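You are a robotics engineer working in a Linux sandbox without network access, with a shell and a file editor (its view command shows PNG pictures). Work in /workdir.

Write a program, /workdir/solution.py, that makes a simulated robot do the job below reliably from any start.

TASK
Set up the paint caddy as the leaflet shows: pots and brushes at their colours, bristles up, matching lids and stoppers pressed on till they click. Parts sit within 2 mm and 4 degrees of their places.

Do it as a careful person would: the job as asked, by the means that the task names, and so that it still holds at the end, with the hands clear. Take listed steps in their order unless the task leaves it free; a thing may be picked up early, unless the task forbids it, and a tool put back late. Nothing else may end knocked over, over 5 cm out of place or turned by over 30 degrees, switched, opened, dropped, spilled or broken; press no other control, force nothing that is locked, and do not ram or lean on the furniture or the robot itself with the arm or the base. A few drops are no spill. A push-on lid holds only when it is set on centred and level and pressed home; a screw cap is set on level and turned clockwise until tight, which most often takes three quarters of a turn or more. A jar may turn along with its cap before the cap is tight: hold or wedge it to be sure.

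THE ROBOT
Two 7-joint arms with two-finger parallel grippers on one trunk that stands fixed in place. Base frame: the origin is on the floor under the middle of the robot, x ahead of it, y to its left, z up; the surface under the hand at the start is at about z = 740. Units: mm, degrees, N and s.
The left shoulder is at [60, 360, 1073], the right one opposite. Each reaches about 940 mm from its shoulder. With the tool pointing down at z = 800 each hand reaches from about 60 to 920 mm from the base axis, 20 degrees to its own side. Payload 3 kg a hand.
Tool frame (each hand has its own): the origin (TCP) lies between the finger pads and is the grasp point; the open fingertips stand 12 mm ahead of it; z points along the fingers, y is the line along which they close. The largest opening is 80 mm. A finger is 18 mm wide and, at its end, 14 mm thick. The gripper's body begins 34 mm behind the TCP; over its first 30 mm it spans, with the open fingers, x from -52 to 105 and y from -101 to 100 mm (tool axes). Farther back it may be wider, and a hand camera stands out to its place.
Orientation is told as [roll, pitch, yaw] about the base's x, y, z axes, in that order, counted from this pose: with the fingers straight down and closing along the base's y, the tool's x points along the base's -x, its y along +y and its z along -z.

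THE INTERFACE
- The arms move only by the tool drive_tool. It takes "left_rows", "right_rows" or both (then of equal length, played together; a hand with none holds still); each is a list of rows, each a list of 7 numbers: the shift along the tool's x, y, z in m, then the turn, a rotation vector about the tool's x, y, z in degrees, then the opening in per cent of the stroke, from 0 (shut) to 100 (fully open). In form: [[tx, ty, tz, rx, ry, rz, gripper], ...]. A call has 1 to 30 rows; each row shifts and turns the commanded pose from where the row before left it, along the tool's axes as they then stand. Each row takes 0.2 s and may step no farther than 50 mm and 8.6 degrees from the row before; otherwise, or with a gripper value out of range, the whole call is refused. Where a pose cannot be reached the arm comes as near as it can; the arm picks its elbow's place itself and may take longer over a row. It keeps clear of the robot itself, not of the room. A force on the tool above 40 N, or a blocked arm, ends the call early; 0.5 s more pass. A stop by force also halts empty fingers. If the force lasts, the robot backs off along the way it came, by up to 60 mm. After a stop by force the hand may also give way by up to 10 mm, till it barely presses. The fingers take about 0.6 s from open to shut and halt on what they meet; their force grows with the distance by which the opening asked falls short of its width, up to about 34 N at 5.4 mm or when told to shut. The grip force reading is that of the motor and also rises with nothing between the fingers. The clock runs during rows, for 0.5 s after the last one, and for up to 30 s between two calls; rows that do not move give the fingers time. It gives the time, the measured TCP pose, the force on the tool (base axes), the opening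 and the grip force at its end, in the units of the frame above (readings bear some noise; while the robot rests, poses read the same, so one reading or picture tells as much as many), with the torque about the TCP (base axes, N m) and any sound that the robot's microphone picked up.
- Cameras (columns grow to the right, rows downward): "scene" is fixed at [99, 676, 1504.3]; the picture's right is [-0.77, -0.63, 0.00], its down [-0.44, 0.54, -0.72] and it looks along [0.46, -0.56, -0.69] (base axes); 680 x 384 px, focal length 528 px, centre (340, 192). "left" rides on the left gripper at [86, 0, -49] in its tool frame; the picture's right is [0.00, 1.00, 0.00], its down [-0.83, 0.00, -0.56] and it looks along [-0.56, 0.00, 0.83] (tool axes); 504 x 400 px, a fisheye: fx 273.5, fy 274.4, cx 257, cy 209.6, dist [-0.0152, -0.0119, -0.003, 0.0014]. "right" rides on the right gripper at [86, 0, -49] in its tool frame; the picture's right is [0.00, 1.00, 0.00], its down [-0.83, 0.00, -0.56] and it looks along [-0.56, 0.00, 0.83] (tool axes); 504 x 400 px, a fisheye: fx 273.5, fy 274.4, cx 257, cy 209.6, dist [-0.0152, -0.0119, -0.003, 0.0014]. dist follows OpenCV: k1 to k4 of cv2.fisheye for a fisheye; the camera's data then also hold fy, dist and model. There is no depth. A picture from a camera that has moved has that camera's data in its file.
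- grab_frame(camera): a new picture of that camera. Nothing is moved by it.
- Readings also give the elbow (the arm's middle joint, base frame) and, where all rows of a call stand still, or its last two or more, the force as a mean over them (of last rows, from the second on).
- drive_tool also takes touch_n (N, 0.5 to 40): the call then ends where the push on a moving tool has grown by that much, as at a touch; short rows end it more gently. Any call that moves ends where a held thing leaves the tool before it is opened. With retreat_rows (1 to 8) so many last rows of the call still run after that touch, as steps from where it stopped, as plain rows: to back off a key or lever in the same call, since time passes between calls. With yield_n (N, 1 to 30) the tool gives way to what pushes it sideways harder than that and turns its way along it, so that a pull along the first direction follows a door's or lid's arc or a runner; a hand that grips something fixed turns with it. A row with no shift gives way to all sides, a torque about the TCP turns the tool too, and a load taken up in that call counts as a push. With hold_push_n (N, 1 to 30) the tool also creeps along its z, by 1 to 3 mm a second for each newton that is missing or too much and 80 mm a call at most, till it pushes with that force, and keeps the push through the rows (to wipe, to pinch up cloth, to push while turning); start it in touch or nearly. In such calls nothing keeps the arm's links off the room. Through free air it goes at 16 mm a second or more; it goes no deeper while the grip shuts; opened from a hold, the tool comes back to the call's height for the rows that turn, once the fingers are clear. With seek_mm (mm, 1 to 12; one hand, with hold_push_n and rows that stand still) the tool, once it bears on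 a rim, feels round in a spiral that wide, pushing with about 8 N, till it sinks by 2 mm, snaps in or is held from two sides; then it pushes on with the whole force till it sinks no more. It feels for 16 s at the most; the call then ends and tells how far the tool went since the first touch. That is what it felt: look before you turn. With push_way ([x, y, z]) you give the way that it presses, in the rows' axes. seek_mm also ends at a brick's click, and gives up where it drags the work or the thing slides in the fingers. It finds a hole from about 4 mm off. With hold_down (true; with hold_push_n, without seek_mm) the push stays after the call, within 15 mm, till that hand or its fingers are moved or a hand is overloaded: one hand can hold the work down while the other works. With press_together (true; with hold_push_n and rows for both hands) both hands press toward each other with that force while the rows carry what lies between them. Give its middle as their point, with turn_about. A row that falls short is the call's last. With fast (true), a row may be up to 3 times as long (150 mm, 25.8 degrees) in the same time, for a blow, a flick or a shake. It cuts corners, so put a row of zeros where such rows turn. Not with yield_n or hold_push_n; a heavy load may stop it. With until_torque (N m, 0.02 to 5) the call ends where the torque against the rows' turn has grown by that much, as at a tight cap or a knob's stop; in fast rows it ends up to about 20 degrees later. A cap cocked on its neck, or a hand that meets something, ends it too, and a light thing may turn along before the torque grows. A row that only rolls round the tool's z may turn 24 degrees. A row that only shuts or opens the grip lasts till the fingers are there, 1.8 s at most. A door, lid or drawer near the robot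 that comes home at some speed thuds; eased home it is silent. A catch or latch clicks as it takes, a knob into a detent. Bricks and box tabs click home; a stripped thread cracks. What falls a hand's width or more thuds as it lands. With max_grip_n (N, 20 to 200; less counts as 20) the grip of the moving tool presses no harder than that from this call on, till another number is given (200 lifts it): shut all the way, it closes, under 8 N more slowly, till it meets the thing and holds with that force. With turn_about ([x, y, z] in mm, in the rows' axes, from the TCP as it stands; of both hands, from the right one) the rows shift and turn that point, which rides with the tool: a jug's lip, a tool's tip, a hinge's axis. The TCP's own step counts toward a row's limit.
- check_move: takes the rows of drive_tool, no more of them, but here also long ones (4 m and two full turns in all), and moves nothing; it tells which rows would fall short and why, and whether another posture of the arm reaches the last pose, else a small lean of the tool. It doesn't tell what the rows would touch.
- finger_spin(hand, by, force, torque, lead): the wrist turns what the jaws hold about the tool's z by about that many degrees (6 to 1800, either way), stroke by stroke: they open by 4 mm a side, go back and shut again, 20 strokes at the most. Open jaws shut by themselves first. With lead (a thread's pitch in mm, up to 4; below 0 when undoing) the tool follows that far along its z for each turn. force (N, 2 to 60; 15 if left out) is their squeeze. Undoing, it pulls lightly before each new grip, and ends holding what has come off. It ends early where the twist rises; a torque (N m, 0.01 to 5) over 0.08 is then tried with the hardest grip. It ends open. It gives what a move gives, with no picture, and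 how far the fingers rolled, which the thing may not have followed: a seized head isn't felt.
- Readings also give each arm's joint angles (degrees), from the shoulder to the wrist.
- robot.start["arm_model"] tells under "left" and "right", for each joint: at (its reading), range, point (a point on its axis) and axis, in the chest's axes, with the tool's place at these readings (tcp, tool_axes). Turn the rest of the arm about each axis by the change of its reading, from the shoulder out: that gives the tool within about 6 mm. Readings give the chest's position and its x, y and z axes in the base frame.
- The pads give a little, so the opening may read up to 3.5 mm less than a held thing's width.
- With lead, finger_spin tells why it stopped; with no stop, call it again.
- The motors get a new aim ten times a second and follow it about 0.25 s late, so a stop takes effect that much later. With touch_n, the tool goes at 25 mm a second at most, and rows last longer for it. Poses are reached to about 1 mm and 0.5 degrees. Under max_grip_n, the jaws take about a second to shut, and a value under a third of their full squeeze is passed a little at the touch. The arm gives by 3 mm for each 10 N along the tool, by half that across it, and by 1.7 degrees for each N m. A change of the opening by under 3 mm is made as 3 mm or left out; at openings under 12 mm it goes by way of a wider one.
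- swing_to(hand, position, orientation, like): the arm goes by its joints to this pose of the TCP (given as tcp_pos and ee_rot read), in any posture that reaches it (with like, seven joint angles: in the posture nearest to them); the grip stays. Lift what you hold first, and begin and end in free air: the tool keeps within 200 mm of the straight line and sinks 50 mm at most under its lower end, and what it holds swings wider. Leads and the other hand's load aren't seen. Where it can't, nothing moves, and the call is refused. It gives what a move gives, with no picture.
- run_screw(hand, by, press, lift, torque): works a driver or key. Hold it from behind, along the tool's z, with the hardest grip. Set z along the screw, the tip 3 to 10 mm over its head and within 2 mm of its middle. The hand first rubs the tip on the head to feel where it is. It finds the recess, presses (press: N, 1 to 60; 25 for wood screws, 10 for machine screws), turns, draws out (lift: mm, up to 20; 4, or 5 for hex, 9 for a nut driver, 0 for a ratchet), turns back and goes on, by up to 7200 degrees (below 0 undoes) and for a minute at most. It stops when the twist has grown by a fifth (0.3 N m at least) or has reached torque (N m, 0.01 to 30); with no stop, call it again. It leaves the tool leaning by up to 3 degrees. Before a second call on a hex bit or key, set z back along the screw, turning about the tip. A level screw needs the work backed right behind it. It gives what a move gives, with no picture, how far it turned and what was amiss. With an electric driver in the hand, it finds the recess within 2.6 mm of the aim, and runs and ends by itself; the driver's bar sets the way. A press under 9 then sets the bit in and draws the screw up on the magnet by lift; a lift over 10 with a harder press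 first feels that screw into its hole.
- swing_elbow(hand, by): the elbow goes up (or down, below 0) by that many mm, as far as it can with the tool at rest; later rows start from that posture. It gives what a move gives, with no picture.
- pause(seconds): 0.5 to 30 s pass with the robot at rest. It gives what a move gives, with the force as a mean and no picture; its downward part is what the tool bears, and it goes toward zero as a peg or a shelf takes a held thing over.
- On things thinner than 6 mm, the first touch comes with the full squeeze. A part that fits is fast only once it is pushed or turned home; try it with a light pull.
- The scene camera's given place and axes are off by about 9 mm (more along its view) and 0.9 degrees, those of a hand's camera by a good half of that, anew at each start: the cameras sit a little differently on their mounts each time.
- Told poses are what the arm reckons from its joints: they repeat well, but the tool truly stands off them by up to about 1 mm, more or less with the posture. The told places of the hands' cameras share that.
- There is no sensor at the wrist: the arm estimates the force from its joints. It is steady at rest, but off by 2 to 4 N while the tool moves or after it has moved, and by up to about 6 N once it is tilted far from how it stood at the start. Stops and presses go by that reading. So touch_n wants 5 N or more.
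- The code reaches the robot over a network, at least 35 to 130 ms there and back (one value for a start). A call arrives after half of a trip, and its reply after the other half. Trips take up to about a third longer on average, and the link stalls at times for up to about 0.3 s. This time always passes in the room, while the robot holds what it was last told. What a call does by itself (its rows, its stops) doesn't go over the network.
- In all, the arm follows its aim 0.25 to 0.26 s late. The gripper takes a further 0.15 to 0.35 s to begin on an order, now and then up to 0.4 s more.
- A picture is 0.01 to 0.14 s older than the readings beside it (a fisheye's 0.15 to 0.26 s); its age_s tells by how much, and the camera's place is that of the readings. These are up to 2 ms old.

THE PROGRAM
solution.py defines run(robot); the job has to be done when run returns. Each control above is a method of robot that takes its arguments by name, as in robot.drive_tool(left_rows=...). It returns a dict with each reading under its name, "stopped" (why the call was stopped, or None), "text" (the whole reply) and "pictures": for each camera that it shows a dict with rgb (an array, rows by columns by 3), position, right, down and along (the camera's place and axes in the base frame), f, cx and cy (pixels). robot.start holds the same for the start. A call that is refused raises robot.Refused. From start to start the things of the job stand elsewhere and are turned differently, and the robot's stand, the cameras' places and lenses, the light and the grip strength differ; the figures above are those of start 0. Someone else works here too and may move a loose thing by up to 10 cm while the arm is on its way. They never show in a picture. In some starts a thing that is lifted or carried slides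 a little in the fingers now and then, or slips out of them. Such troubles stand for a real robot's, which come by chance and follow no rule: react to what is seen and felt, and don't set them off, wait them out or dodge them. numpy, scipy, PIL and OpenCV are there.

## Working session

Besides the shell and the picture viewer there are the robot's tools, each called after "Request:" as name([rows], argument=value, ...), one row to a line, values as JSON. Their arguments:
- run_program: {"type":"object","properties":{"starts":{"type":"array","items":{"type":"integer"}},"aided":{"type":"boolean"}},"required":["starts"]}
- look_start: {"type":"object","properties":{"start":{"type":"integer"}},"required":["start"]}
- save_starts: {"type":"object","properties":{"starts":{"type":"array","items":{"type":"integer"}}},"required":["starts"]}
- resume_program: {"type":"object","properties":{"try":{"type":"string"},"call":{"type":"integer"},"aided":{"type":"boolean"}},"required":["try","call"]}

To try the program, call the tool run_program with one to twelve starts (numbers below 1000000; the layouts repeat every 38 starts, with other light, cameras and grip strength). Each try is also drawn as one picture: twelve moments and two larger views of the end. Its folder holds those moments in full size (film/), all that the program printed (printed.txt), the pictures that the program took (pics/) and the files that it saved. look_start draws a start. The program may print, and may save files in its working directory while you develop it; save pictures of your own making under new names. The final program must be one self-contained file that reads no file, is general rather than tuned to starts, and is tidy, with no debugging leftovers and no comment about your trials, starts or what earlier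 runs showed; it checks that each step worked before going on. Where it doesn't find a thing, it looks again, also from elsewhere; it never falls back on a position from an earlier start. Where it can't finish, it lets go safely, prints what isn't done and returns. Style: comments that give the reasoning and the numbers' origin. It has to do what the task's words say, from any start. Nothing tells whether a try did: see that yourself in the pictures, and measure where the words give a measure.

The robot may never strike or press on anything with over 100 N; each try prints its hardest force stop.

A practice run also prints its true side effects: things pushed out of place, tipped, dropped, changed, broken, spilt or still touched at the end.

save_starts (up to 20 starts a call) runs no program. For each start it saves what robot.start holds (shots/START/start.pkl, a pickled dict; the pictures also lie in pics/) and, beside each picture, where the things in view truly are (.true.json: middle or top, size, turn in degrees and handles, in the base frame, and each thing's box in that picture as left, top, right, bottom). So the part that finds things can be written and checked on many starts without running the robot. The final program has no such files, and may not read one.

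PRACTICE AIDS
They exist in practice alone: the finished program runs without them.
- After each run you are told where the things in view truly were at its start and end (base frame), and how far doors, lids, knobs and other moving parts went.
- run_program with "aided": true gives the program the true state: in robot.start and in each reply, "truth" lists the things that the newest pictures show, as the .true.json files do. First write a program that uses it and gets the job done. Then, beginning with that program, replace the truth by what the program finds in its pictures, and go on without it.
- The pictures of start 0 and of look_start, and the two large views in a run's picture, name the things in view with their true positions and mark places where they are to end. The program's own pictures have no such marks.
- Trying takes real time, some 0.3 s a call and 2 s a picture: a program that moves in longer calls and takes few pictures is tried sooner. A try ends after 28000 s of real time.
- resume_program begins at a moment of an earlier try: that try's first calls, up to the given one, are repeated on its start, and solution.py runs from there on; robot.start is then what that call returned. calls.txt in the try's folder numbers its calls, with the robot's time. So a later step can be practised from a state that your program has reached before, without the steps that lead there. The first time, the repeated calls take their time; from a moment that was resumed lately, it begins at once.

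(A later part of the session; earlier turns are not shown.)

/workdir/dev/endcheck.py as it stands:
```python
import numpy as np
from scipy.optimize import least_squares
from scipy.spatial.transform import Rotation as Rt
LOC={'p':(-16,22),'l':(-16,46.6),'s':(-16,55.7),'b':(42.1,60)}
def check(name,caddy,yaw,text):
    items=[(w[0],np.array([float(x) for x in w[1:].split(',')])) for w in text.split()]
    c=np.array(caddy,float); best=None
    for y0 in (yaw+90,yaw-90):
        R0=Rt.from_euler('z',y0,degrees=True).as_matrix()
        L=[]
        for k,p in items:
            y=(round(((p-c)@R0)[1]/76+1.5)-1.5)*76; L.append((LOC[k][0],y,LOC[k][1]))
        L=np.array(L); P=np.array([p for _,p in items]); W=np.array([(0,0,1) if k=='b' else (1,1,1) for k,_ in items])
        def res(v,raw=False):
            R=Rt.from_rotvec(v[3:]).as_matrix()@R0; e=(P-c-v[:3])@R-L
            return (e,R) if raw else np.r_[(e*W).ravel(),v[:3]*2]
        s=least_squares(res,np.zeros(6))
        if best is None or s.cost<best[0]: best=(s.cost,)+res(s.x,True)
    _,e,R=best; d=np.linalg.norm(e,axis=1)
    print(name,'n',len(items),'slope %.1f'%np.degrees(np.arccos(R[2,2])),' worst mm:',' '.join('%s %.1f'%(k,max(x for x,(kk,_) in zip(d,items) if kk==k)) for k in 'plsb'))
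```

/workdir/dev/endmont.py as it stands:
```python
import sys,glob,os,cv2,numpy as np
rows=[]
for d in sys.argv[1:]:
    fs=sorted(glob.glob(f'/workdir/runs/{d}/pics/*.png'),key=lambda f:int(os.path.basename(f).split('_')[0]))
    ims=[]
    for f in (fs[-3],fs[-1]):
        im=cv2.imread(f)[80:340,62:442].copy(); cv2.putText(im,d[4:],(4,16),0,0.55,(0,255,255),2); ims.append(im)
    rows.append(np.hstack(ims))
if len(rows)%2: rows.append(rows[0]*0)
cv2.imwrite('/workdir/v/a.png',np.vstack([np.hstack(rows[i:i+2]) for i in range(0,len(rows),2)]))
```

View /workdir/v/a.png

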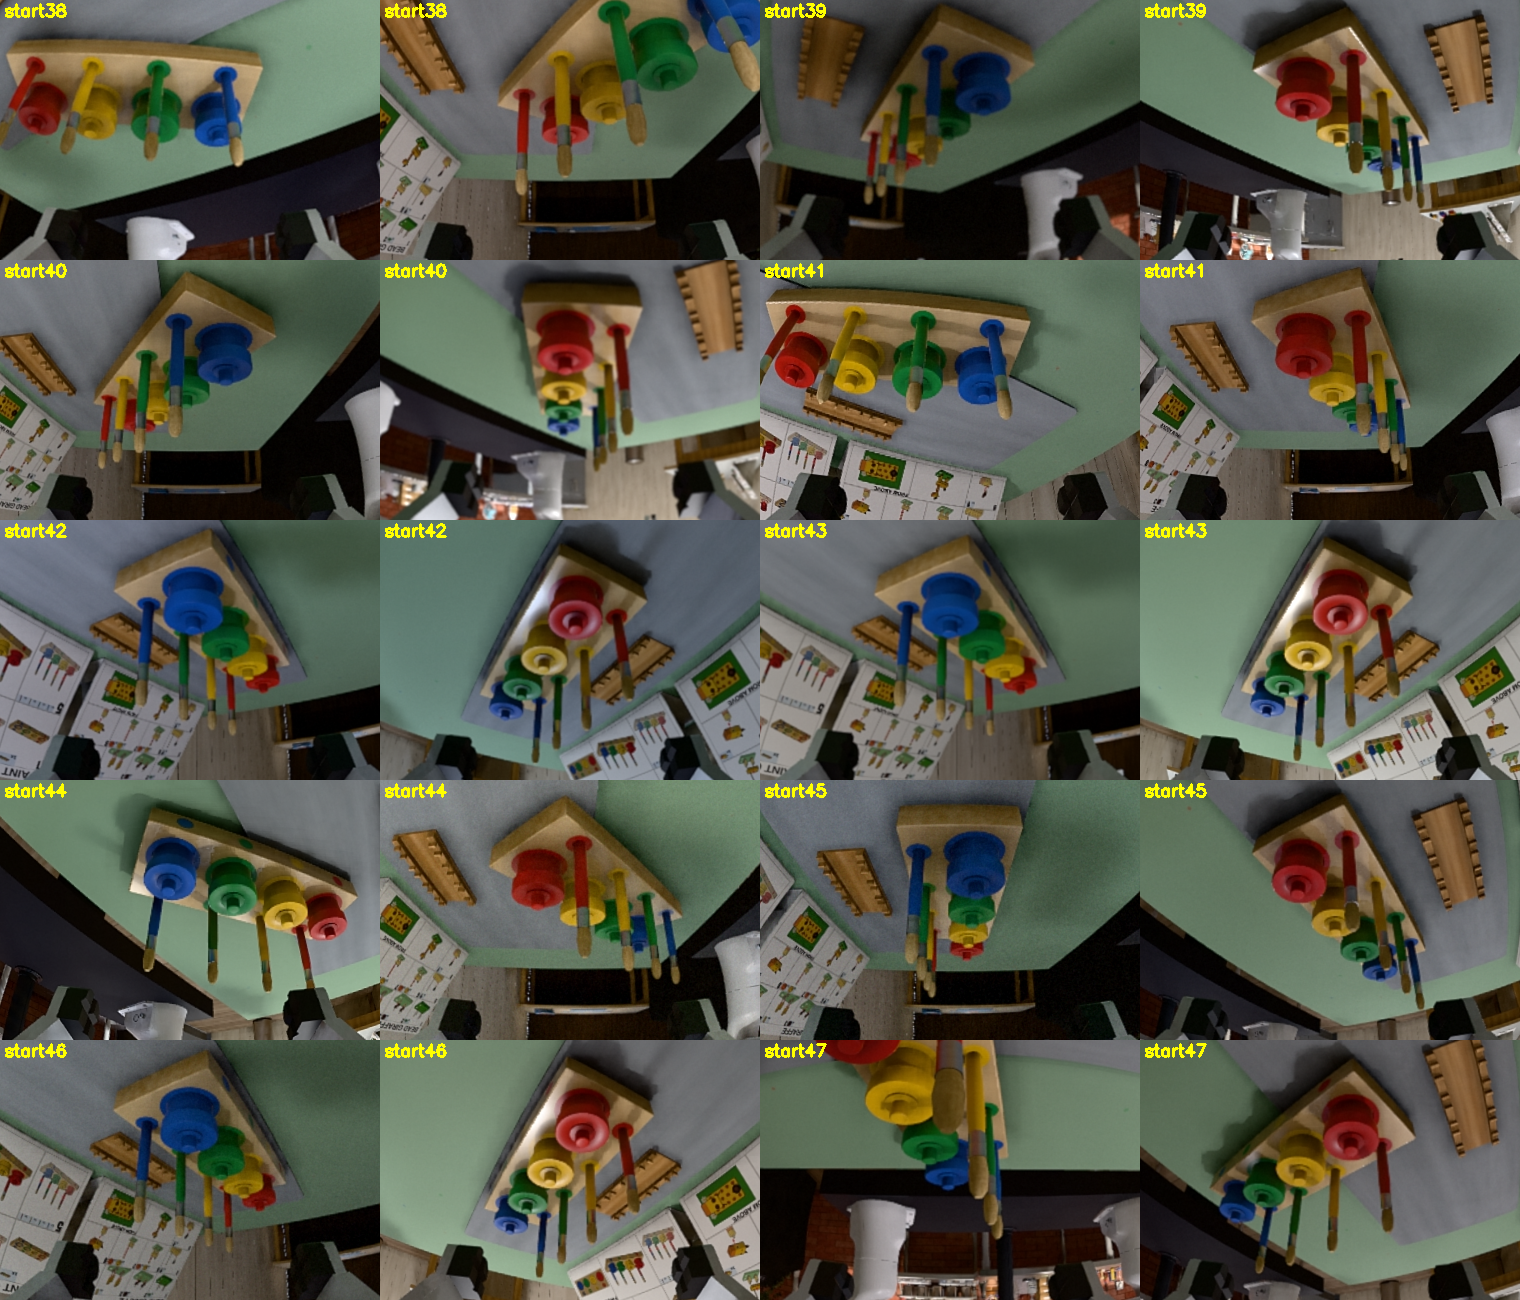

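Request:
run_program(starts=[200,201,202,203,204,205,206,207,208,209,210,211], aided=false)

```text
start 200: the program ran to its end; ended at 1073 s after 686 calls; force stops 0; side effects: none; picture: runs/022_start200/film.png
truly, at the start (base frame, mm): paint caddy middle [630.0, 5.0, 761.0], turned -90.0 degrees; non-spill pot middle [705.0, 227.0, 775.0], turned -90.0 degrees; chubby brush middle [789.0, 28.0, 764.0], turned -90.0 degrees; non-spill pot middle [565.0, 233.0, 775.0], turned -1.0 degrees; chubby brush middle [789.0, -64.0, 764.0], turned -90.0 degrees; non-spill pot middle [712.0, 344.0, 775.0], turned 44.0 degrees; chubby brush middle [789.0, -18.0, 764.0], turned -90.0 degrees; non-spill pot middle [574.0, 310.0, 775.0], turned -141.0 degrees; chubby brush middle [789.0, 74.0, 764.0], turned -90.0 degrees; funnel lid middle [591.0, -355.0, 753.0], turned 50.0 degrees; pot stopper middle [851.0, -191.0, 758.0], turned -51.0 degrees; funnel lid middle [685.0, -350.0, 753.0], turned -73.0 degrees; pot stopper middle [755.0, -139.0, 758.0], turned 159.0 degrees; funnel lid middle [573.0, -209.0, 753.0], turned -121.0 degrees; pot stopper middle [811.0, 204.0, 758.0], turned -32.0 degrees; funnel lid middle [705.0, -217.0, 753.0], turned 0.0 degrees
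truly, at the end (base frame, mm): paint caddy middle [631.0, 5.0, 761.0], turned -90.0 degrees; non-spill pot middle [615.0, 120.0, 783.0], turned -163.0 degrees; chubby brush middle [672.0, 120.0, 821.0], turned -138.0 degrees; non-spill pot middle [615.0, 43.0, 783.0], turned 173.0 degrees; chubby brush middle [673.0, 44.0, 822.0], turned -34.0 degrees; non-spill pot middle [615.0, -33.0, 783.0], turned -15.0 degrees; chubby brush middle [673.0, -33.0, 821.0], turned -139.0 degrees; non-spill pot middle [615.0, -109.0, 783.0], turned -92.0 degrees; chubby brush middle [673.0, -108.0, 821.0], turned -5.0 degrees; funnel lid middle [615.0, 120.0, 808.0], turned -76.0 degrees; pot stopper middle [615.0, 120.0, 817.0], turned 110.0 degrees; funnel lid middle [615.0, 43.0, 808.0], turned -62.0 degrees; pot stopper middle [615.0, 43.0, 817.0], turned 110.0 degrees; funnel lid middle [615.0, -33.0, 808.0], turned 72.0 degrees; pot stopper middle [615.0, -33.0, 817.0], turned 128.0 degrees; funnel lid middle [615.0, -109.0, 808.0], turned -101.0 degrees
yellow lid: the right arm was stopped: stopped in row 5 (right hand): the held thing left the tool; the commanded pose is now the measured one
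yellow lid: it has slipped out of the fingers
blue stopper: the left arm was stopped: stopped in row 7 (left hand): the held thing left the tool; the commanded pose is now the measured one
blue stopper: it has slipped out of the fingers
blue stopper: it is not where it was
The caddy is set up.

start 201: the program ran to its end; ended at 969 s after 632 calls; force stops 0; side effects: none; picture: runs/022_start201/film.png
truly, at the start (base frame, mm): paint caddy middle [643.0, 5.0, 761.0], turned -91.0 degrees; non-spill pot middle [721.0, 226.0, 775.0], turned -91.0 degrees; chubby brush middle [803.0, 26.0, 764.0], turned -91.0 degrees; non-spill pot middle [513.0, 233.0, 769.0], turned -55.0 degrees; chubby brush middle [802.0, -66.0, 764.0], turned -91.0 degrees; non-spill pot middle [707.0, 312.0, 775.0], turned -97.0 degrees; chubby brush middle [802.0, -20.0, 764.0], turned -91.0 degrees; non-spill pot middle [631.0, 349.0, 775.0], turned -66.0 degrees; chubby brush middle [803.0, 72.0, 764.0], turned -91.0 degrees; funnel lid middle [617.0, -369.0, 752.0], turned -18.0 degrees; pot stopper middle [819.0, -171.0, 758.0], turned -90.0 degrees; funnel lid middle [725.0, -343.0, 753.0], turned -4.0 degrees; pot stopper middle [765.0, -149.0, 758.0], turned 67.0 degrees; funnel lid middle [577.0, -198.0, 753.0], turned 0.0 degrees; pot stopper middle [810.0, 148.0, 758.0], turned -1.0 degrees; funnel lid middle [716.0, -218.0, 753.0], turned -1.0 degrees
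truly, at the end (base frame, mm): paint caddy middle [644.0, 5.0, 761.0], turned -91.0 degrees; non-spill pot middle [629.0, 119.0, 783.0], turned 94.0 degrees; chubby brush middle [687.0, 118.0, 821.0], turned -97.0 degrees; non-spill pot middle [629.0, 43.0, 783.0], turned -28.0 degrees; chubby brush middle [686.0, 42.0, 821.0], turned -37.0 degrees; non-spill pot middle [627.0, -33.0, 783.0], turned 137.0 degrees; chubby brush middle [685.0, -33.0, 821.0], turned -62.0 degrees; non-spill pot middle [627.0, -109.0, 783.0], turned -44.0 degrees; chubby brush middle [685.0, -109.0, 821.0], turned -21.0 degrees; funnel lid middle [629.0, 119.0, 808.0], turned 93.0 degrees; pot stopper middle [629.0, 119.0, 817.0], turned -136.0 degrees; funnel lid middle [629.0, 43.0, 808.0], turned 138.0 degrees; pot stopper middle [629.0, 43.0, 817.0], turned -84.0 degrees; funnel lid middle [627.0, -33.0, 808.0], turned 21.0 degrees; pot stopper middle [627.0, -33.0, 817.0], turned 108.0 degrees; funnel lid middle [627.0, -109.0, 808.0], turned 177.0 degrees
blue pot: the jaws did not meet it
blue pot: it is not where it was
green brush: the right arm was stopped: stopped in row 5 (right hand): the held thing left the tool; the commanded pose is now the measured one
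green brush: it has slipped out of the fingers
The caddy is set up.

start 202: the program ran to its end; ended at 949 s after 621 calls; force stops 0; side effects: none; picture: runs/022_start202/film.png
truly, at the start (base frame, mm): paint caddy middle [580.0, 105.0, 761.0], turned -90.0 degrees; non-spill pot middle [655.0, 327.0, 775.0], turned -90.0 degrees; chubby brush middle [739.0, 128.0, 764.0], turned -90.0 degrees; non-spill pot middle [586.0, 331.0, 775.0], turned -91.0 degrees; chubby brush middle [739.0, 36.0, 764.0], turned -90.0 degrees; non-spill pot middle [671.0, 430.0, 775.0], turned 124.0 degrees; chubby brush middle [739.0, 82.0, 764.0], turned -90.0 degrees; non-spill pot middle [576.0, 454.0, 775.0], turned 178.0 degrees; chubby brush middle [739.0, 174.0, 764.0], turned -90.0 degrees; funnel lid middle [534.0, -258.0, 752.0], turned 176.0 degrees; pot stopper middle [745.0, -105.0, 758.0], turned 0.0 degrees; funnel lid middle [675.0, -204.0, 753.0], turned 142.0 degrees; pot stopper middle [710.0, -52.0, 758.0], turned 144.0 degrees; funnel lid middle [521.0, -125.0, 753.0], turned -144.0 degrees; pot stopper middle [795.0, 228.0, 758.0], turned 97.0 degrees; funnel lid middle [655.0, -117.0, 753.0], turned 0.0 degrees
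truly, at the end (base frame, mm): paint caddy middle [581.0, 105.0, 761.0], turned -90.0 degrees; non-spill pot middle [565.0, 218.0, 783.0], turned -80.0 degrees; chubby brush middle [623.0, 219.0, 821.0], turned 3.0 degrees; non-spill pot middle [565.0, 143.0, 783.0], turned -65.0 degrees; chubby brush middle [622.0, 142.0, 821.0], turned -147.0 degrees; non-spill pot middle [565.0, 67.0, 783.0], turned 71.0 degrees; chubby brush middle [623.0, 67.0, 821.0], turned 35.0 degrees; non-spill pot middle [564.0, -9.0, 783.0], turned -128.0 degrees; chubby brush middle [623.0, -9.0, 821.0], turned -115.0 degrees; funnel lid middle [565.0, 218.0, 808.0], turned 145.0 degrees; pot stopper middle [565.0, 218.0, 817.0], turned -68.0 degrees; funnel lid middle [565.0, 143.0, 808.0], turned -172.0 degrees; pot stopper middle [565.0, 143.0, 817.0], turned -60.0 degrees; funnel lid middle [565.0, 67.0, 808.0], turned 139.0 degrees; pot stopper middle [565.0, 67.0, 817.0], turned -18.0 degrees; funnel lid middle [564.0, -9.0, 808.0], turned 91.0 degrees
green stopper: the jaws did not meet it
green stopper: it is not where it was
The caddy is set up.

start 203: the program ran to its end; ended at 950 s after 621 calls; force stops 0; side effects: none; picture: runs/022_start203/film.png
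truly, at the start (base frame, mm): paint caddy middle [574.0, 114.0, 761.0], turned -64.0 degrees; non-spill pot middle [705.0, 327.0, 775.0], turned -90.0 degrees; chubby brush middle [789.0, 128.0, 764.0], turned -90.0 degrees; non-spill pot middle [624.0, 349.0, 775.0], turned 56.0 degrees; chubby brush middle [789.0, 36.0, 764.0], turned -90.0 degrees; non-spill pot middle [766.0, 448.0, 775.0], turned -162.0 degrees; chubby brush middle [789.0, 82.0, 764.0], turned -90.0 degrees; non-spill pot middle [583.0, 454.0, 775.0], turned 109.0 degrees; chubby brush middle [789.0, 174.0, 764.0], turned -90.0 degrees; funnel lid middle [583.0, -244.0, 753.0], turned -44.0 degrees; pot stopper middle [838.0, -107.0, 758.0], turned 56.0 degrees; funnel lid middle [734.0, -246.0, 753.0], turned 86.0 degrees; pot stopper middle [795.0, -40.0, 758.0], turned 0.0 degrees; funnel lid middle [596.0, -126.0, 753.0], turned -130.0 degrees; pot stopper middle [835.0, 258.0, 758.0], turned 151.0 degrees; funnel lid middle [705.0, -117.0, 753.0], turned 0.0 degrees
truly, at the end (base frame, mm): paint caddy middle [576.0, 115.0, 761.0], turned -64.0 degrees; non-spill pot middle [512.0, 210.0, 783.0], turned -46.0 degrees; chubby brush middle [563.0, 236.0, 821.0], turned 40.0 degrees; non-spill pot middle [546.0, 142.0, 783.0], turned -74.0 degrees; chubby brush middle [597.0, 167.0, 821.0], turned -13.0 degrees; non-spill pot middle [579.0, 73.0, 783.0], turned 3.0 degrees; chubby brush middle [631.0, 99.0, 821.0], turned -4.0 degrees; non-spill pot middle [613.0, 5.0, 783.0], turned 110.0 degrees; chubby brush middle [664.0, 31.0, 821.0], turned 175.0 degrees; funnel lid middle [512.0, 210.0, 808.0], turned -32.0 degrees; pot stopper middle [512.0, 210.0, 817.0], turned -146.0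 degrees; funnel lid middle [546.0, 142.0, 808.0], turned 124.0 degrees; pot stopper middle [546.0, 142.0, 817.0], turned 104.0 degrees; funnel lid middle [579.0, 73.0, 808.0], turned 79.0 degrees; pot stopper middle [579.0, 73.0, 817.0], turned -4.0 degrees; funnel lid middle [613.0, 5.0, 808.0], turned 161.0 degrees
red lid: the jaws did not meet it
red lid: it is not where it was
The caddy is set up.

start 204: the program ran to its end; ended at 956 s after 594 calls; force stops 0; side effects: none; picture: runs/022_start204/film.png
truly, at the start (base frame, mm): paint caddy middle [633.0, 106.0, 761.0], turned -89.0 degrees; non-spill pot middle [704.0, 329.0, 775.0], turned -89.0 degrees; chubby brush middle [792.0, 132.0, 764.0], turned -89.0 degrees; non-spill pot middle [617.0, 342.0, 775.0], turned -103.0 degrees; chubby brush middle [794.0, 40.0, 764.0], turned -89.0 degrees; non-spill pot middle [702.0, 419.0, 775.0], turned -89.0 degrees; chubby brush middle [793.0, 86.0, 764.0], turned -89.0 degrees; non-spill pot middle [592.0, 450.0, 775.0], turned -46.0 degrees; chubby brush middle [791.0, 178.0, 764.0], turned -89.0 degrees; funnel lid middle [575.0, -197.0, 753.0], turned 170.0 degrees; pot stopper middle [856.0, -65.0, 758.0], turned 120.0 degrees; funnel lid middle [680.0, -246.0, 753.0], turned 9.0 degrees; pot stopper middle [729.0, -19.0, 758.0], turned 74.0 degrees; funnel lid middle [562.0, -100.0, 753.0], turned -106.0 degrees; pot stopper middle [750.0, 267.0, 758.0], turned 117.0 degrees; funnel lid middle [712.0, -115.0, 753.0], turned 1.0 degrees
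truly, at the end (base frame, mm): paint caddy middle [634.0, 106.0, 761.0], turned -89.0 degrees; non-spill pot middle [615.0, 219.0, 783.0], turned 42.0 degrees; chubby brush middle [674.0, 220.0, 821.0], turned -135.0 degrees; non-spill pot middle [617.0, 143.0, 783.0], turned -105.0 degrees; chubby brush middle [675.0, 144.0, 821.0], turned -135.0 degrees; non-spill pot middle [618.0, 68.0, 783.0], turned -11.0 degrees; chubby brush middle [676.0, 69.0, 821.0], turned -144.0 degrees; non-spill pot middle [620.0, -8.0, 783.0], turned -157.0 degrees; chubby brush middle [678.0, -8.0, 821.0], turned -167.0 degrees; funnel lid middle [615.0, 219.0, 808.0], turned -67.0 degrees; pot stopper middle [615.0, 219.0, 817.0], turned 97.0 degrees; funnel lid middle [617.0, 143.0, 808.0], turned 88.0 degrees; pot stopper middle [617.0, 143.0, 817.0], turned 72.0 degrees; funnel lid middle [618.0, 68.0, 808.0], turned -75.0 degrees; pot stopper middle [618.0, 68.0, 817.0], turned -109.0 degrees; funnel lid middle [620.0, -8.0, 808.0], turned -127.0 degrees
The caddy is set up.

start 205: the program ran to its end; ended at 1012 s after 661 calls; force stops 0; side effects: none; picture: runs/022_start205/film.png
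truly, at the start (base frame, mm): paint caddy middle [473.0, 245.0, 760.0], turned -14.0 degrees; non-spill pot middle [655.0, 427.0, 775.0], turned -90.0 degrees; chubby brush middle [739.0, 228.0, 764.0], turned -90.0 degrees; non-spill pot middle [433.0, 416.0, 769.0], turned -10.0 degrees; chubby brush middle [739.0, 136.0, 764.0], turned -90.0 degrees; non-spill pot middle [703.0, 519.0, 775.0], turned -173.0 degrees; chubby brush middle [739.0, 182.0, 764.0], turned -90.0 degrees; non-spill pot middle [606.0, 521.0, 775.0], turned 95.0 degrees; chubby brush middle [739.0, 274.0, 764.0], turned -90.0 degrees; funnel lid middle [536.0, -116.0, 753.0], turned -162.0 degrees; pot stopper middle [745.0, -5.0, 758.0], turned 0.0 degrees; funnel lid middle [699.0, -93.0, 753.0], turned 63.0 degrees; pot stopper middle [720.0, 40.0, 758.0], turned -101.0 degrees; funnel lid middle [495.0, -34.0, 751.0], turned 1.0 degrees; pot stopper middle [745.0, 350.0, 758.0], turned 0.0 degrees; funnel lid middle [644.0, 6.0, 753.0], turned -86.0 degrees
truly, at the end (base frame, mm): paint caddy middle [474.0, 246.0, 760.0], turned -14.0 degrees; non-spill pot middle [358.0, 258.0, 779.0], turned -142.0 degrees; chubby brush middle [371.0, 314.0, 817.0], turned -179.0 degrees; non-spill pot middle [432.0, 240.0, 781.0], turned -37.0 degrees; chubby brush middle [445.0, 296.0, 820.0], turned -178.0 degrees; non-spill pot middle [506.0, 221.0, 783.0], turned -122.0 degrees; chubby brush middle [519.0, 277.0, 822.0], turned 14.0 degrees; non-spill pot middle [580.0, 203.0, 785.0], turned 66.0 degrees; chubby brush middle [592.0, 259.0, 824.0], turned -164.0 degrees; funnel lid middle [358.0, 258.0, 803.0], turned -106.0 degrees; pot stopper middle [357.0, 258.0, 812.0], turned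 171.0 degrees; funnel lid middle [432.0, 240.0, 805.0], turned -38.0 degrees; pot stopper middle [431.0, 240.0, 814.0], turned 96.0 degrees; funnel lid middle [505.0, 221.0, 808.0], turned -102.0 degrees; pot stopper middle [505.0, 221.0, 817.0], turned 10.0 degrees; funnel lid middle [580.0, 203.0, 810.0], turned 45.0 degrees
The caddy is set up.

start 206: the program ran to its end; ended at 1043 s after 666 calls; force stops 0; side effects: none; picture: runs/022_start206/film.png
truly, at the start (base frame, mm): paint caddy middle [470.0, 154.0, 760.0], turned 1.0 degrees; non-spill pot middle [655.0, 377.0, 775.0], turned -90.0 degrees; chubby brush middle [739.0, 178.0, 764.0], turned -90.0 degrees; non-spill pot middle [530.0, 342.0, 775.0], turned 88.0 degrees; chubby brush middle [739.0, 86.0, 764.0], turned -90.0 degrees; non-spill pot middle [693.0, 479.0, 775.0], turned 5.0 degrees; chubby brush middle [739.0, 132.0, 764.0], turned -90.0 degrees; non-spill pot middle [529.0, 473.0, 775.0], turned -178.0 degrees; chubby brush middle [739.0, 224.0, 764.0], turned -90.0 degrees; funnel lid middle [564.0, -180.0, 753.0], turned -105.0 degrees; pot stopper middle [765.0, -58.0, 758.0], turned 112.0 degrees; funnel lid middle [704.0, -136.0, 753.0], turned 133.0 degrees; pot stopper middle [745.0, 10.0, 758.0], turned 0.0 degrees; funnel lid middle [542.0, -93.0, 753.0], turned 80.0 degrees; pot stopper middle [749.0, 320.0, 758.0], turned -105.0 degrees; funnel lid middle [671.0, -50.0, 753.0], turned 82.0 degrees
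truly, at the end (base frame, mm): paint caddy middle [470.0, 154.0, 760.0], turned 1.0 degrees; non-spill pot middle [356.0, 136.0, 778.0], turned -116.0 degrees; chubby brush middle [353.0, 195.0, 817.0], turned -180.0 degrees; non-spill pot middle [432.0, 138.0, 781.0], turned -5.0 degrees; chubby brush middle [429.0, 196.0, 819.0], turned 0.0 degrees; non-spill pot middle [507.0, 139.0, 783.0], turned 98.0 degrees; chubby brush middle [505.0, 197.0, 821.0], turned -89.0 degrees; non-spill pot middle [584.0, 140.0, 785.0], turned -60.0 degrees; chubby brush middle [581.0, 198.0, 824.0], turned -1.0 degrees; funnel lid middle [355.0, 136.0, 803.0], turned 151.0 degrees; pot stopper middle [355.0, 136.0, 812.0], turned -97.0 degrees; funnel lid middle [431.0, 138.0, 805.0], turned -132.0 degrees; pot stopper middle [431.0, 138.0, 814.0], turned -32.0 degrees; funnel lid middle [506.0, 139.0, 808.0], turned 167.0 degrees; pot stopper middle [506.0, 139.0, 817.0], turned 47.0 degrees; funnel lid middle [583.0, 140.0, 810.0], turned 29.0 degrees
yellow pot: it is not where it was
The caddy is set up.

start 207: the program ran to its end; ended at 1073 s after 671 calls; force stops 0; side effects: none; picture: runs/022_start207/film.png
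truly, at the start (base frame, mm): paint caddy middle [581.0, 186.0, 760.0], turned -170.0 degrees; non-spill pot middle [741.0, 337.0, 775.0], turned 129.0 degrees; chubby brush middle [838.0, 189.0, 764.0], turned -89.0 degrees; non-spill pot middle [617.0, 384.0, 775.0], turned -99.0 degrees; chubby brush middle [839.0, 97.0, 764.0], turned -89.0 degrees; non-spill pot middle [791.0, 500.0, 775.0], turned -63.0 degrees; chubby brush middle [838.0, 143.0, 764.0], turned -89.0 degrees; non-spill pot middle [703.0, 505.0, 775.0], turned -4.0 degrees; chubby brush middle [837.0, 235.0, 764.0], turned -89.0 degrees; funnel lid middle [654.0, -157.0, 753.0], turned -165.0 degrees; pot stopper middle [847.0, -44.0, 758.0], turned 1.0 degrees; funnel lid middle [810.0, -143.0, 753.0], turned 38.0 degrees; pot stopper middle [846.0, 21.0, 758.0], turned 1.0 degrees; funnel lid middle [637.0, -12.0, 753.0], turned -142.0 degrees; pot stopper middle [841.0, 311.0, 758.0], turned 1.0 degrees; funnel lid middle [753.0, 5.0, 753.0], turned 104.0 degrees
truly, at the end (base frame, mm): paint caddy middle [582.0, 187.0, 760.0], turned -170.0 degrees; non-spill pot middle [690.0, 223.0, 786.0], turned 41.0 degrees; chubby brush middle [699.0, 166.0, 824.0], turned 132.0 degrees; non-spill pot middle [615.0, 209.0, 783.0], turned 76.0 degrees; chubby brush middle [624.0, 152.0, 822.0], turned -1.0 degrees; non-spill pot middle [540.0, 196.0, 781.0], turned 63.0 degrees; chubby brush middle [549.0, 139.0, 820.0], turned -2.0 degrees; non-spill pot middle [467.0, 183.0, 779.0], turned 109.0 degrees; chubby brush middle [475.0, 126.0, 817.0], turned -90.0 degrees; funnel lid middle [689.0, 223.0, 810.0], turned 87.0 degrees; pot stopper middle [689.0, 223.0, 819.0], turned 14.0 degrees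; funnel lid middle [615.0, 209.0, 808.0], turned 137.0 degrees; pot stopper middle [614.0, 209.0, 817.0], turned -163.0 degrees; funnel lid middle [540.0, 196.0, 806.0], turned 143.0 degrees; pot stopper middle [539.0, 196.0, 815.0], turned 64.0 degrees; funnel lid middle [466.0, 183.0, 803.0], turned 68.0 degrees
blue pot: the jaws did not meet it
blue pot: it is not where it was
The caddy is set up.

start 208: the program ran to its end; ended at 1068 s after 641 calls; force stops 0; side effects: none; picture: runs/022_start208/film.png
truly, at the start (base frame, mm): paint caddy middle [542.0, 130.0, 760.0], turned -168.0 degrees; non-spill pot middle [711.0, 321.0, 775.0], turned -90.0 degrees; chubby brush middle [794.0, 121.0, 764.0], turned -90.0 degrees; non-spill pot middle [550.0, 317.0, 773.0], turned 118.0 degrees; chubby brush middle [794.0, 29.0, 764.0], turned -90.0 degrees; non-spill pot middle [744.0, 412.0, 775.0], turned 55.0 degrees; chubby brush middle [794.0, 75.0, 764.0], turned -90.0 degrees; non-spill pot middle [582.0, 428.0, 775.0], turned 3.0 degrees; chubby brush middle [795.0, 167.0, 764.0], turned -90.0 degrees; funnel lid middle [569.0, -269.0, 751.0], turned 46.0 degrees; pot stopper middle [801.0, -99.0, 758.0], turned 10.0 degrees; funnel lid middle [711.0, -258.0, 753.0], turned -177.0 degrees; pot stopper middle [794.0, -26.0, 758.0], turned -94.0 degrees; funnel lid middle [491.0, -38.0, 747.0], turned 144.0 degrees; pot stopper middle [830.0, 219.0, 758.0], turned -35.0 degrees; funnel lid middle [698.0, -80.0, 753.0], turned 131.0 degrees
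truly, at the end (base frame, mm): paint caddy middle [542.0, 131.0, 760.0], turned -168.0 degrees; non-spill pot middle [650.0, 170.0, 786.0], turned 10.0 degrees; chubby brush middle [660.0, 113.0, 825.0], turned -2.0 degrees; non-spill pot middle [575.0, 154.0, 783.0], turned -60.0 degrees; chubby brush middle [585.0, 97.0, 822.0], turned -1.0 degrees; non-spill pot middle [501.0, 139.0, 781.0], turned -83.0 degrees; chubby brush middle [511.0, 82.0, 820.0], turned -1.0 degrees; non-spill pot middle [427.0, 123.0, 779.0], turned -122.0 degrees; chubby brush middle [437.0, 66.0, 817.0], turned -91.0 degrees; funnel lid middle [649.0, 170.0, 810.0], turned 6.0 degrees; pot stopper middle [648.0, 170.0, 819.0], turned -34.0 degrees; funnel lid middle [574.0, 154.0, 808.0], turned -105.0 degrees; pot stopper middle [574.0, 154.0, 817.0], turned 43.0 degrees; funnel lid middle [500.0, 139.0, 806.0], turned 58.0 degrees; pot stopper middle [499.0, 139.0, 815.0], turned -72.0 degrees; funnel lid middle [426.0, 123.0, 803.0], turned 154.0 degrees
The caddy is set up.

start 209: the program ran to its end; ended at 1013 s after 652 calls; force stops 0; side effects: none; picture: runs/022_start209/film.png
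truly, at the start (base frame, mm): paint caddy middle [630.0, 155.0, 761.0], turned -90.0 degrees; non-spill pot middle [689.0, 359.0, 775.0], turned 11.0 degrees; chubby brush middle [789.0, 178.0, 764.0], turned -90.0 degrees; non-spill pot middle [615.0, 377.0, 775.0], turned -90.0 degrees; chubby brush middle [789.0, 86.0, 764.0], turned -90.0 degrees; non-spill pot middle [712.0, 503.0, 775.0], turned 67.0 degrees; chubby brush middle [789.0, 132.0, 764.0], turned -90.0 degrees; non-spill pot middle [595.0, 446.0, 775.0], turned 176.0 degrees; chubby brush middle [789.0, 224.0, 764.0], turned -90.0 degrees; funnel lid middle [572.0, -207.0, 751.0], turned -84.0 degrees; pot stopper middle [854.0, -52.0, 758.0], turned -99.0 degrees; funnel lid middle [739.0, -169.0, 753.0], turned 26.0 degrees; pot stopper middle [763.0, 18.0, 758.0], turned -117.0 degrees; funnel lid middle [586.0, -75.0, 753.0], turned -37.0 degrees; pot stopper middle [882.0, 269.0, 753.0], turned 101.0 degrees; funnel lid middle [705.0, -67.0, 753.0], turned 0.0 degrees
truly, at the end (base frame, mm): paint caddy middle [630.0, 155.0, 761.0], turned -90.0 degrees; non-spill pot middle [614.0, 269.0, 783.0], turned 13.0 degrees; chubby brush middle [672.0, 269.0, 821.0], turned -135.0 degrees; non-spill pot middle [615.0, 192.0, 783.0], turned 5.0 degrees; chubby brush middle [672.0, 193.0, 821.0], turned 151.0 degrees; non-spill pot middle [614.0, 116.0, 783.0], turned -29.0 degrees; chubby brush middle [673.0, 117.0, 821.0], turned -149.0 degrees; non-spill pot middle [614.0, 41.0, 783.0], turned 107.0 degrees; chubby brush middle [672.0, 41.0, 821.0], turned 0.0 degrees; funnel lid middle [614.0, 269.0, 808.0], turned -39.0 degrees; pot stopper middle [614.0, 269.0, 817.0], turned 105.0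 degrees; funnel lid middle [615.0, 192.0, 808.0], turned 113.0 degrees; pot stopper middle [615.0, 192.0, 817.0], turned -173.0 degrees; funnel lid middle [614.0, 116.0, 808.0], turned -107.0 degrees; pot stopper middle [614.0, 116.0, 817.0], turned -45.0 degrees; funnel lid middle [614.0, 41.0, 808.0], turned -118.0 degrees
green stopper: no hand has the reach and the room for it
red stopper: the jaws did not meet it
red stopper: it is not where it was
The caddy is set up.

start 210: the program ran to its end; ended at 930 s after 594 calls; force stops 0; side effects: none; picture: runs/022_start210/film.png
truly, at the start (base frame, mm): paint caddy middle [580.0, 55.0, 761.0], turned -90.0 degrees; non-spill pot middle [667.0, 254.0, 775.0], turned 1.0 degrees; chubby brush middle [739.0, 78.0, 764.0], turned -90.0 degrees; non-spill pot middle [515.0, 268.0, 775.0], turned 70.0 degrees; chubby brush middle [739.0, -14.0, 764.0], turned -90.0 degrees; non-spill pot middle [655.0, 432.0, 773.0], turned 106.0 degrees; chubby brush middle [739.0, 32.0, 764.0], turned -90.0 degrees; non-spill pot middle [508.0, 419.0, 773.0], turned 93.0 degrees; chubby brush middle [739.0, 124.0, 764.0], turned -90.0 degrees; funnel lid middle [550.0, -284.0, 753.0], turned 11.0 degrees; pot stopper middle [762.0, -132.0, 758.0], turned 84.0 degrees; funnel lid middle [709.0, -280.0, 753.0], turned 62.0 degrees; pot stopper middle [807.0, -63.0, 758.0], turned 26.0 degrees; funnel lid middle [565.0, -167.0, 753.0], turned 0.0 degrees; pot stopper middle [759.0, 226.0, 758.0], turned 90.0 degrees; funnel lid middle [655.0, -167.0, 753.0], turned 0.0 degrees
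truly, at the end (base frame, mm): paint caddy middle [581.0, 55.0, 761.0], turned -90.0 degrees; non-spill pot middle [565.0, 169.0, 783.0], turned 22.0 degrees; chubby brush middle [623.0, 170.0, 821.0], turned 146.0 degrees; non-spill pot middle [565.0, 93.0, 783.0], turned -131.0 degrees; chubby brush middle [623.0, 93.0, 821.0], turned -33.0 degrees; non-spill pot middle [565.0, 18.0, 783.0], turned 152.0 degrees; chubby brush middle [623.0, 17.0, 821.0], turned -33.0 degrees; non-spill pot middle [564.0, -58.0, 783.0], turned 95.0 degrees; chubby brush middle [623.0, -58.0, 821.0], turned -32.0 degrees; funnel lid middle [565.0, 169.0, 808.0], turned 137.0 degrees; pot stopper middle [565.0, 169.0, 817.0], turned 56.0 degrees; funnel lid middle [565.0, 93.0, 808.0], turned -166.0 degrees; pot stopper middle [565.0, 93.0, 817.0], turned -160.0 degrees; funnel lid middle [565.0, 18.0, 808.0], turned 8.0 degrees; pot stopper middle [565.0, 18.0, 817.0], turned 105.0 degrees; funnel lid middle [564.0, -58.0, 808.0], turned -110.0 degrees
The caddy is set up.

start 211: the program ran to its end; ended at 925 s after 606 calls; force stops 0; side effects: none; picture: runs/022_start211/film.png
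truly, at the start (base frame, mm): paint caddy middle [584.0, 153.0, 761.0], turned -91.0 degrees; non-spill pot middle [661.0, 375.0, 775.0], turned -91.0 degrees; chubby brush middle [744.0, 175.0, 764.0], turned -91.0 degrees; non-spill pot middle [584.0, 365.0, 775.0], turned 45.0 degrees; chubby brush middle [743.0, 83.0, 764.0], turned -91.0 degrees; non-spill pot middle [650.0, 476.0, 775.0], turned -34.0 degrees; chubby brush middle [743.0, 129.0, 764.0], turned -91.0 degrees; non-spill pot middle [541.0, 487.0, 775.0], turned 139.0 degrees; chubby brush middle [744.0, 221.0, 764.0], turned -91.0 degrees; funnel lid middle [525.0, -175.0, 753.0], turned 159.0 degrees; pot stopper middle [736.0, -40.0, 758.0], turned -117.0 degrees; funnel lid middle [694.0, -170.0, 753.0], turned -114.0 degrees; pot stopper middle [769.0, 26.0, 758.0], turned 80.0 degrees; funnel lid middle [570.0, -47.0, 753.0], turned -4.0 degrees; pot stopper middle [803.0, 257.0, 758.0], turned 12.0 degrees; funnel lid middle [657.0, -69.0, 753.0], turned -1.0 degrees
truly, at the end (base frame, mm): paint caddy middle [585.0, 153.0, 761.0], turned -91.0 degrees; non-spill pot middle [570.0, 268.0, 783.0], turned -53.0 degrees; chubby brush middle [628.0, 267.0, 821.0], turned -133.0 degrees; non-spill pot middle [569.0, 192.0, 783.0], turned 9.0 degrees; chubby brush middle [627.0, 191.0, 821.0], turned 137.0 degrees; non-spill pot middle [569.0, 116.0, 783.0], turned -102.0 degrees; chubby brush middle [627.0, 115.0, 821.0], turned 138.0 degrees; non-spill pot middle [568.0, 40.0, 783.0], turned -145.0 degrees; chubby brush middle [626.0, 39.0, 821.0], turned 55.0 degrees; funnel lid middle [570.0, 268.0, 808.0], turned 167.0 degrees; pot stopper middle [570.0, 268.0, 817.0], turned 124.0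 degrees; funnel lid middle [569.0, 192.0, 808.0], turned 33.0 degrees; pot stopper middle [569.0, 192.0, 817.0], turned 43.0 degrees; funnel lid middle [569.0, 116.0, 808.0], turned 11.0 degrees; pot stopper middle [569.0, 116.0, 817.0], turned 143.0 degrees; funnel lid middle [568.0, 40.0, 808.0], turned 115.0 degrees
blue brush: the left arm was stopped: stopped in row 19 (left hand): the held thing left the tool; the commanded pose is now the measured one
blue brush: it has slipped out of the fingers
The caddy is set up.
```

```bash
cd /workdir/dev && python - <<'E'
from endcheck import check
check(200,(631,5,761),-90,"p615,120,783 b672,120,821 p615,43,783 b673,44,822 p615,-33,783 b673,-33,821 p615,-109,783 b673,-108,821 l615,120,808 s615,120,817 l615,43,808 s615,43,817 l615,-33,808 s615,-33,817 l615,-109,808")
check(201,(644,5,761),-91,"p629,119,783 b687,118,821 p629,43,783 b686,42,821 p627,-33,783 b685,-33,821 p627,-109,783 b685,-109,821 l629,119,808 s629,119,817 l629,43,808 s629,43,817 l627,-33,808 s627,-33,817 l627,-109,808")
check(202,(581,105,761),-90,"p565,218,783 b623,219,821 p565,143,783 b622,142,821 p565,67,783 b623,67,821 p564,-9,783 b623,-9,821 l565,218,808 s565,218,817 l565,143,808 s565,143,817 l565,67,808 s565,67,817 l564,-9,808")
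check(203,(576,115,761),-64,"p512,210,783 b563,236,821 p546,142,783 b597,167,821 p579,73,783 b631,99,821 p613,5,783 b664,31,821 l512,210,808 s512,210,817 l546,142,808 s546,142,817 l579,73,808 s579,73,817 l613,5,808")
check(204,(634,106,761),-89,"p615,219,783 b674,220,821 p617,143,783 b675,144,821 p618,68,783 b676,69,821 p620,-8,783 b678,-8,821 l615,219,808 s615,219,817 l617,143,808 s617,143,817 l618,68,808 s618,68,817 l620,-8,808")
check(205,(474,246,760),-14,"p358,258,779 b371,314,817 p432,240,781 b445,296,820 p506,221,783 b519,277,822 p580,203,785 b592,259,824 l358,258,803 s357,258,812 l432,240,805 s431,240,814 l505,221,808 s505,221,817 l580,203,810")
check(206,(470,154,760),1,"p356,136,778 b353,195,817 p432,138,781 b429,196,819 p507,139,783 b505,197,821 p584,140,785 b581,198,824 l355,136,803 s355,136,812 l431,138,805 s431,138,814 l506,139,808 s506,139,817 l583,140,810")
check(207,(582,187,760),-170,"p690,223,786 b699,166,824 p615,209,783 b624,152,822 p540,196,781 b549,139,820 p467,183,779 b475,126,817 l689,223,810 s689,223,819 l615,209,808 s614,209,817 l540,196,806 s539,196,815 l466,183,803")
check(208,(542,131,760),-168,"p650,170,786 b660,113,825 p575,154,783 b585,97,822 p501,139,781 b511,82,820 p427,123,779 b437,66,817 l649,170,810 s648,170,819 l574,154,808 s574,154,817 l500,139,806 s499,139,815 l426,123,803")
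check(209,(630,155,761),-90,"p614,269,783 b672,269,821 p615,192,783 b672,193,821 p614,116,783 b673,117,821 p614,41,783 b672,41,821 l614,269,808 s614,269,817 l615,192,808 s615,192,817 l614,116,808 s614,116,817 l614,41,808")
check(210,(581,55,761),-90,"p565,169,783 b623,170,821 p565,93,783 b623,93,821 p565,18,783 b623,17,821 p564,-58,783 b623,-58,821 l565,169,808 s565,169,817 l565,93,808 s565,93,817 l565,18,808 s565,18,817 l564,-58,808")
check(211,(585,153,761),-91,"p570,268,783 b628,267,821 p569,192,783 b627,191,821 p569,116,783 b627,115,821 p568,40,783 b626,39,821 l570,268,808 s570,268,817 l569,192,808 s569,192,817 l569,116,808 s569,116,817 l568,40,808")
E
python endmont.py $(cd ../runs; ls -d 022_*)
```

```text
200 n 15 slope 0.0  worst mm: p 0.8 l 0.8 s 0.8 b 1.4
201 n 15 slope 0.1  worst mm: p 0.6 l 0.7 s 0.7 b 0.9
202 n 15 slope 0.1  worst mm: p 0.9 l 0.9 s 0.8 b 1.3
203 n 15 slope 0.4  worst mm: p 0.7 l 0.6 s 0.6 b 1.3
204 n 15 slope 0.1  worst mm: p 0.7 l 0.7 s 0.7 b 1.1
205 n 15 slope 1.9  worst mm: p 0.9 l 1.0 s 0.7 b 0.6
206 n 15 slope 1.8  worst mm: p 0.7 l 0.9 s 0.8 b 1.1
207 n 15 slope 1.8  worst mm: p 1.1 l 0.9 s 0.8 b 1.0
208 n 15 slope 1.9  worst mm: p 0.7 l 0.6 s 0.8 b 1.0
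209 n 15 slope 0.2  worst mm: p 1.0 l 0.9 s 0.9 b 0.8
210 n 15 slope 0.1  worst mm: p 0.8 l 0.8 s 0.7 b 1.0
211 n 15 slope 0.1  worst mm: p 0.5 l 0.5 s 0.5 b 0.6
```

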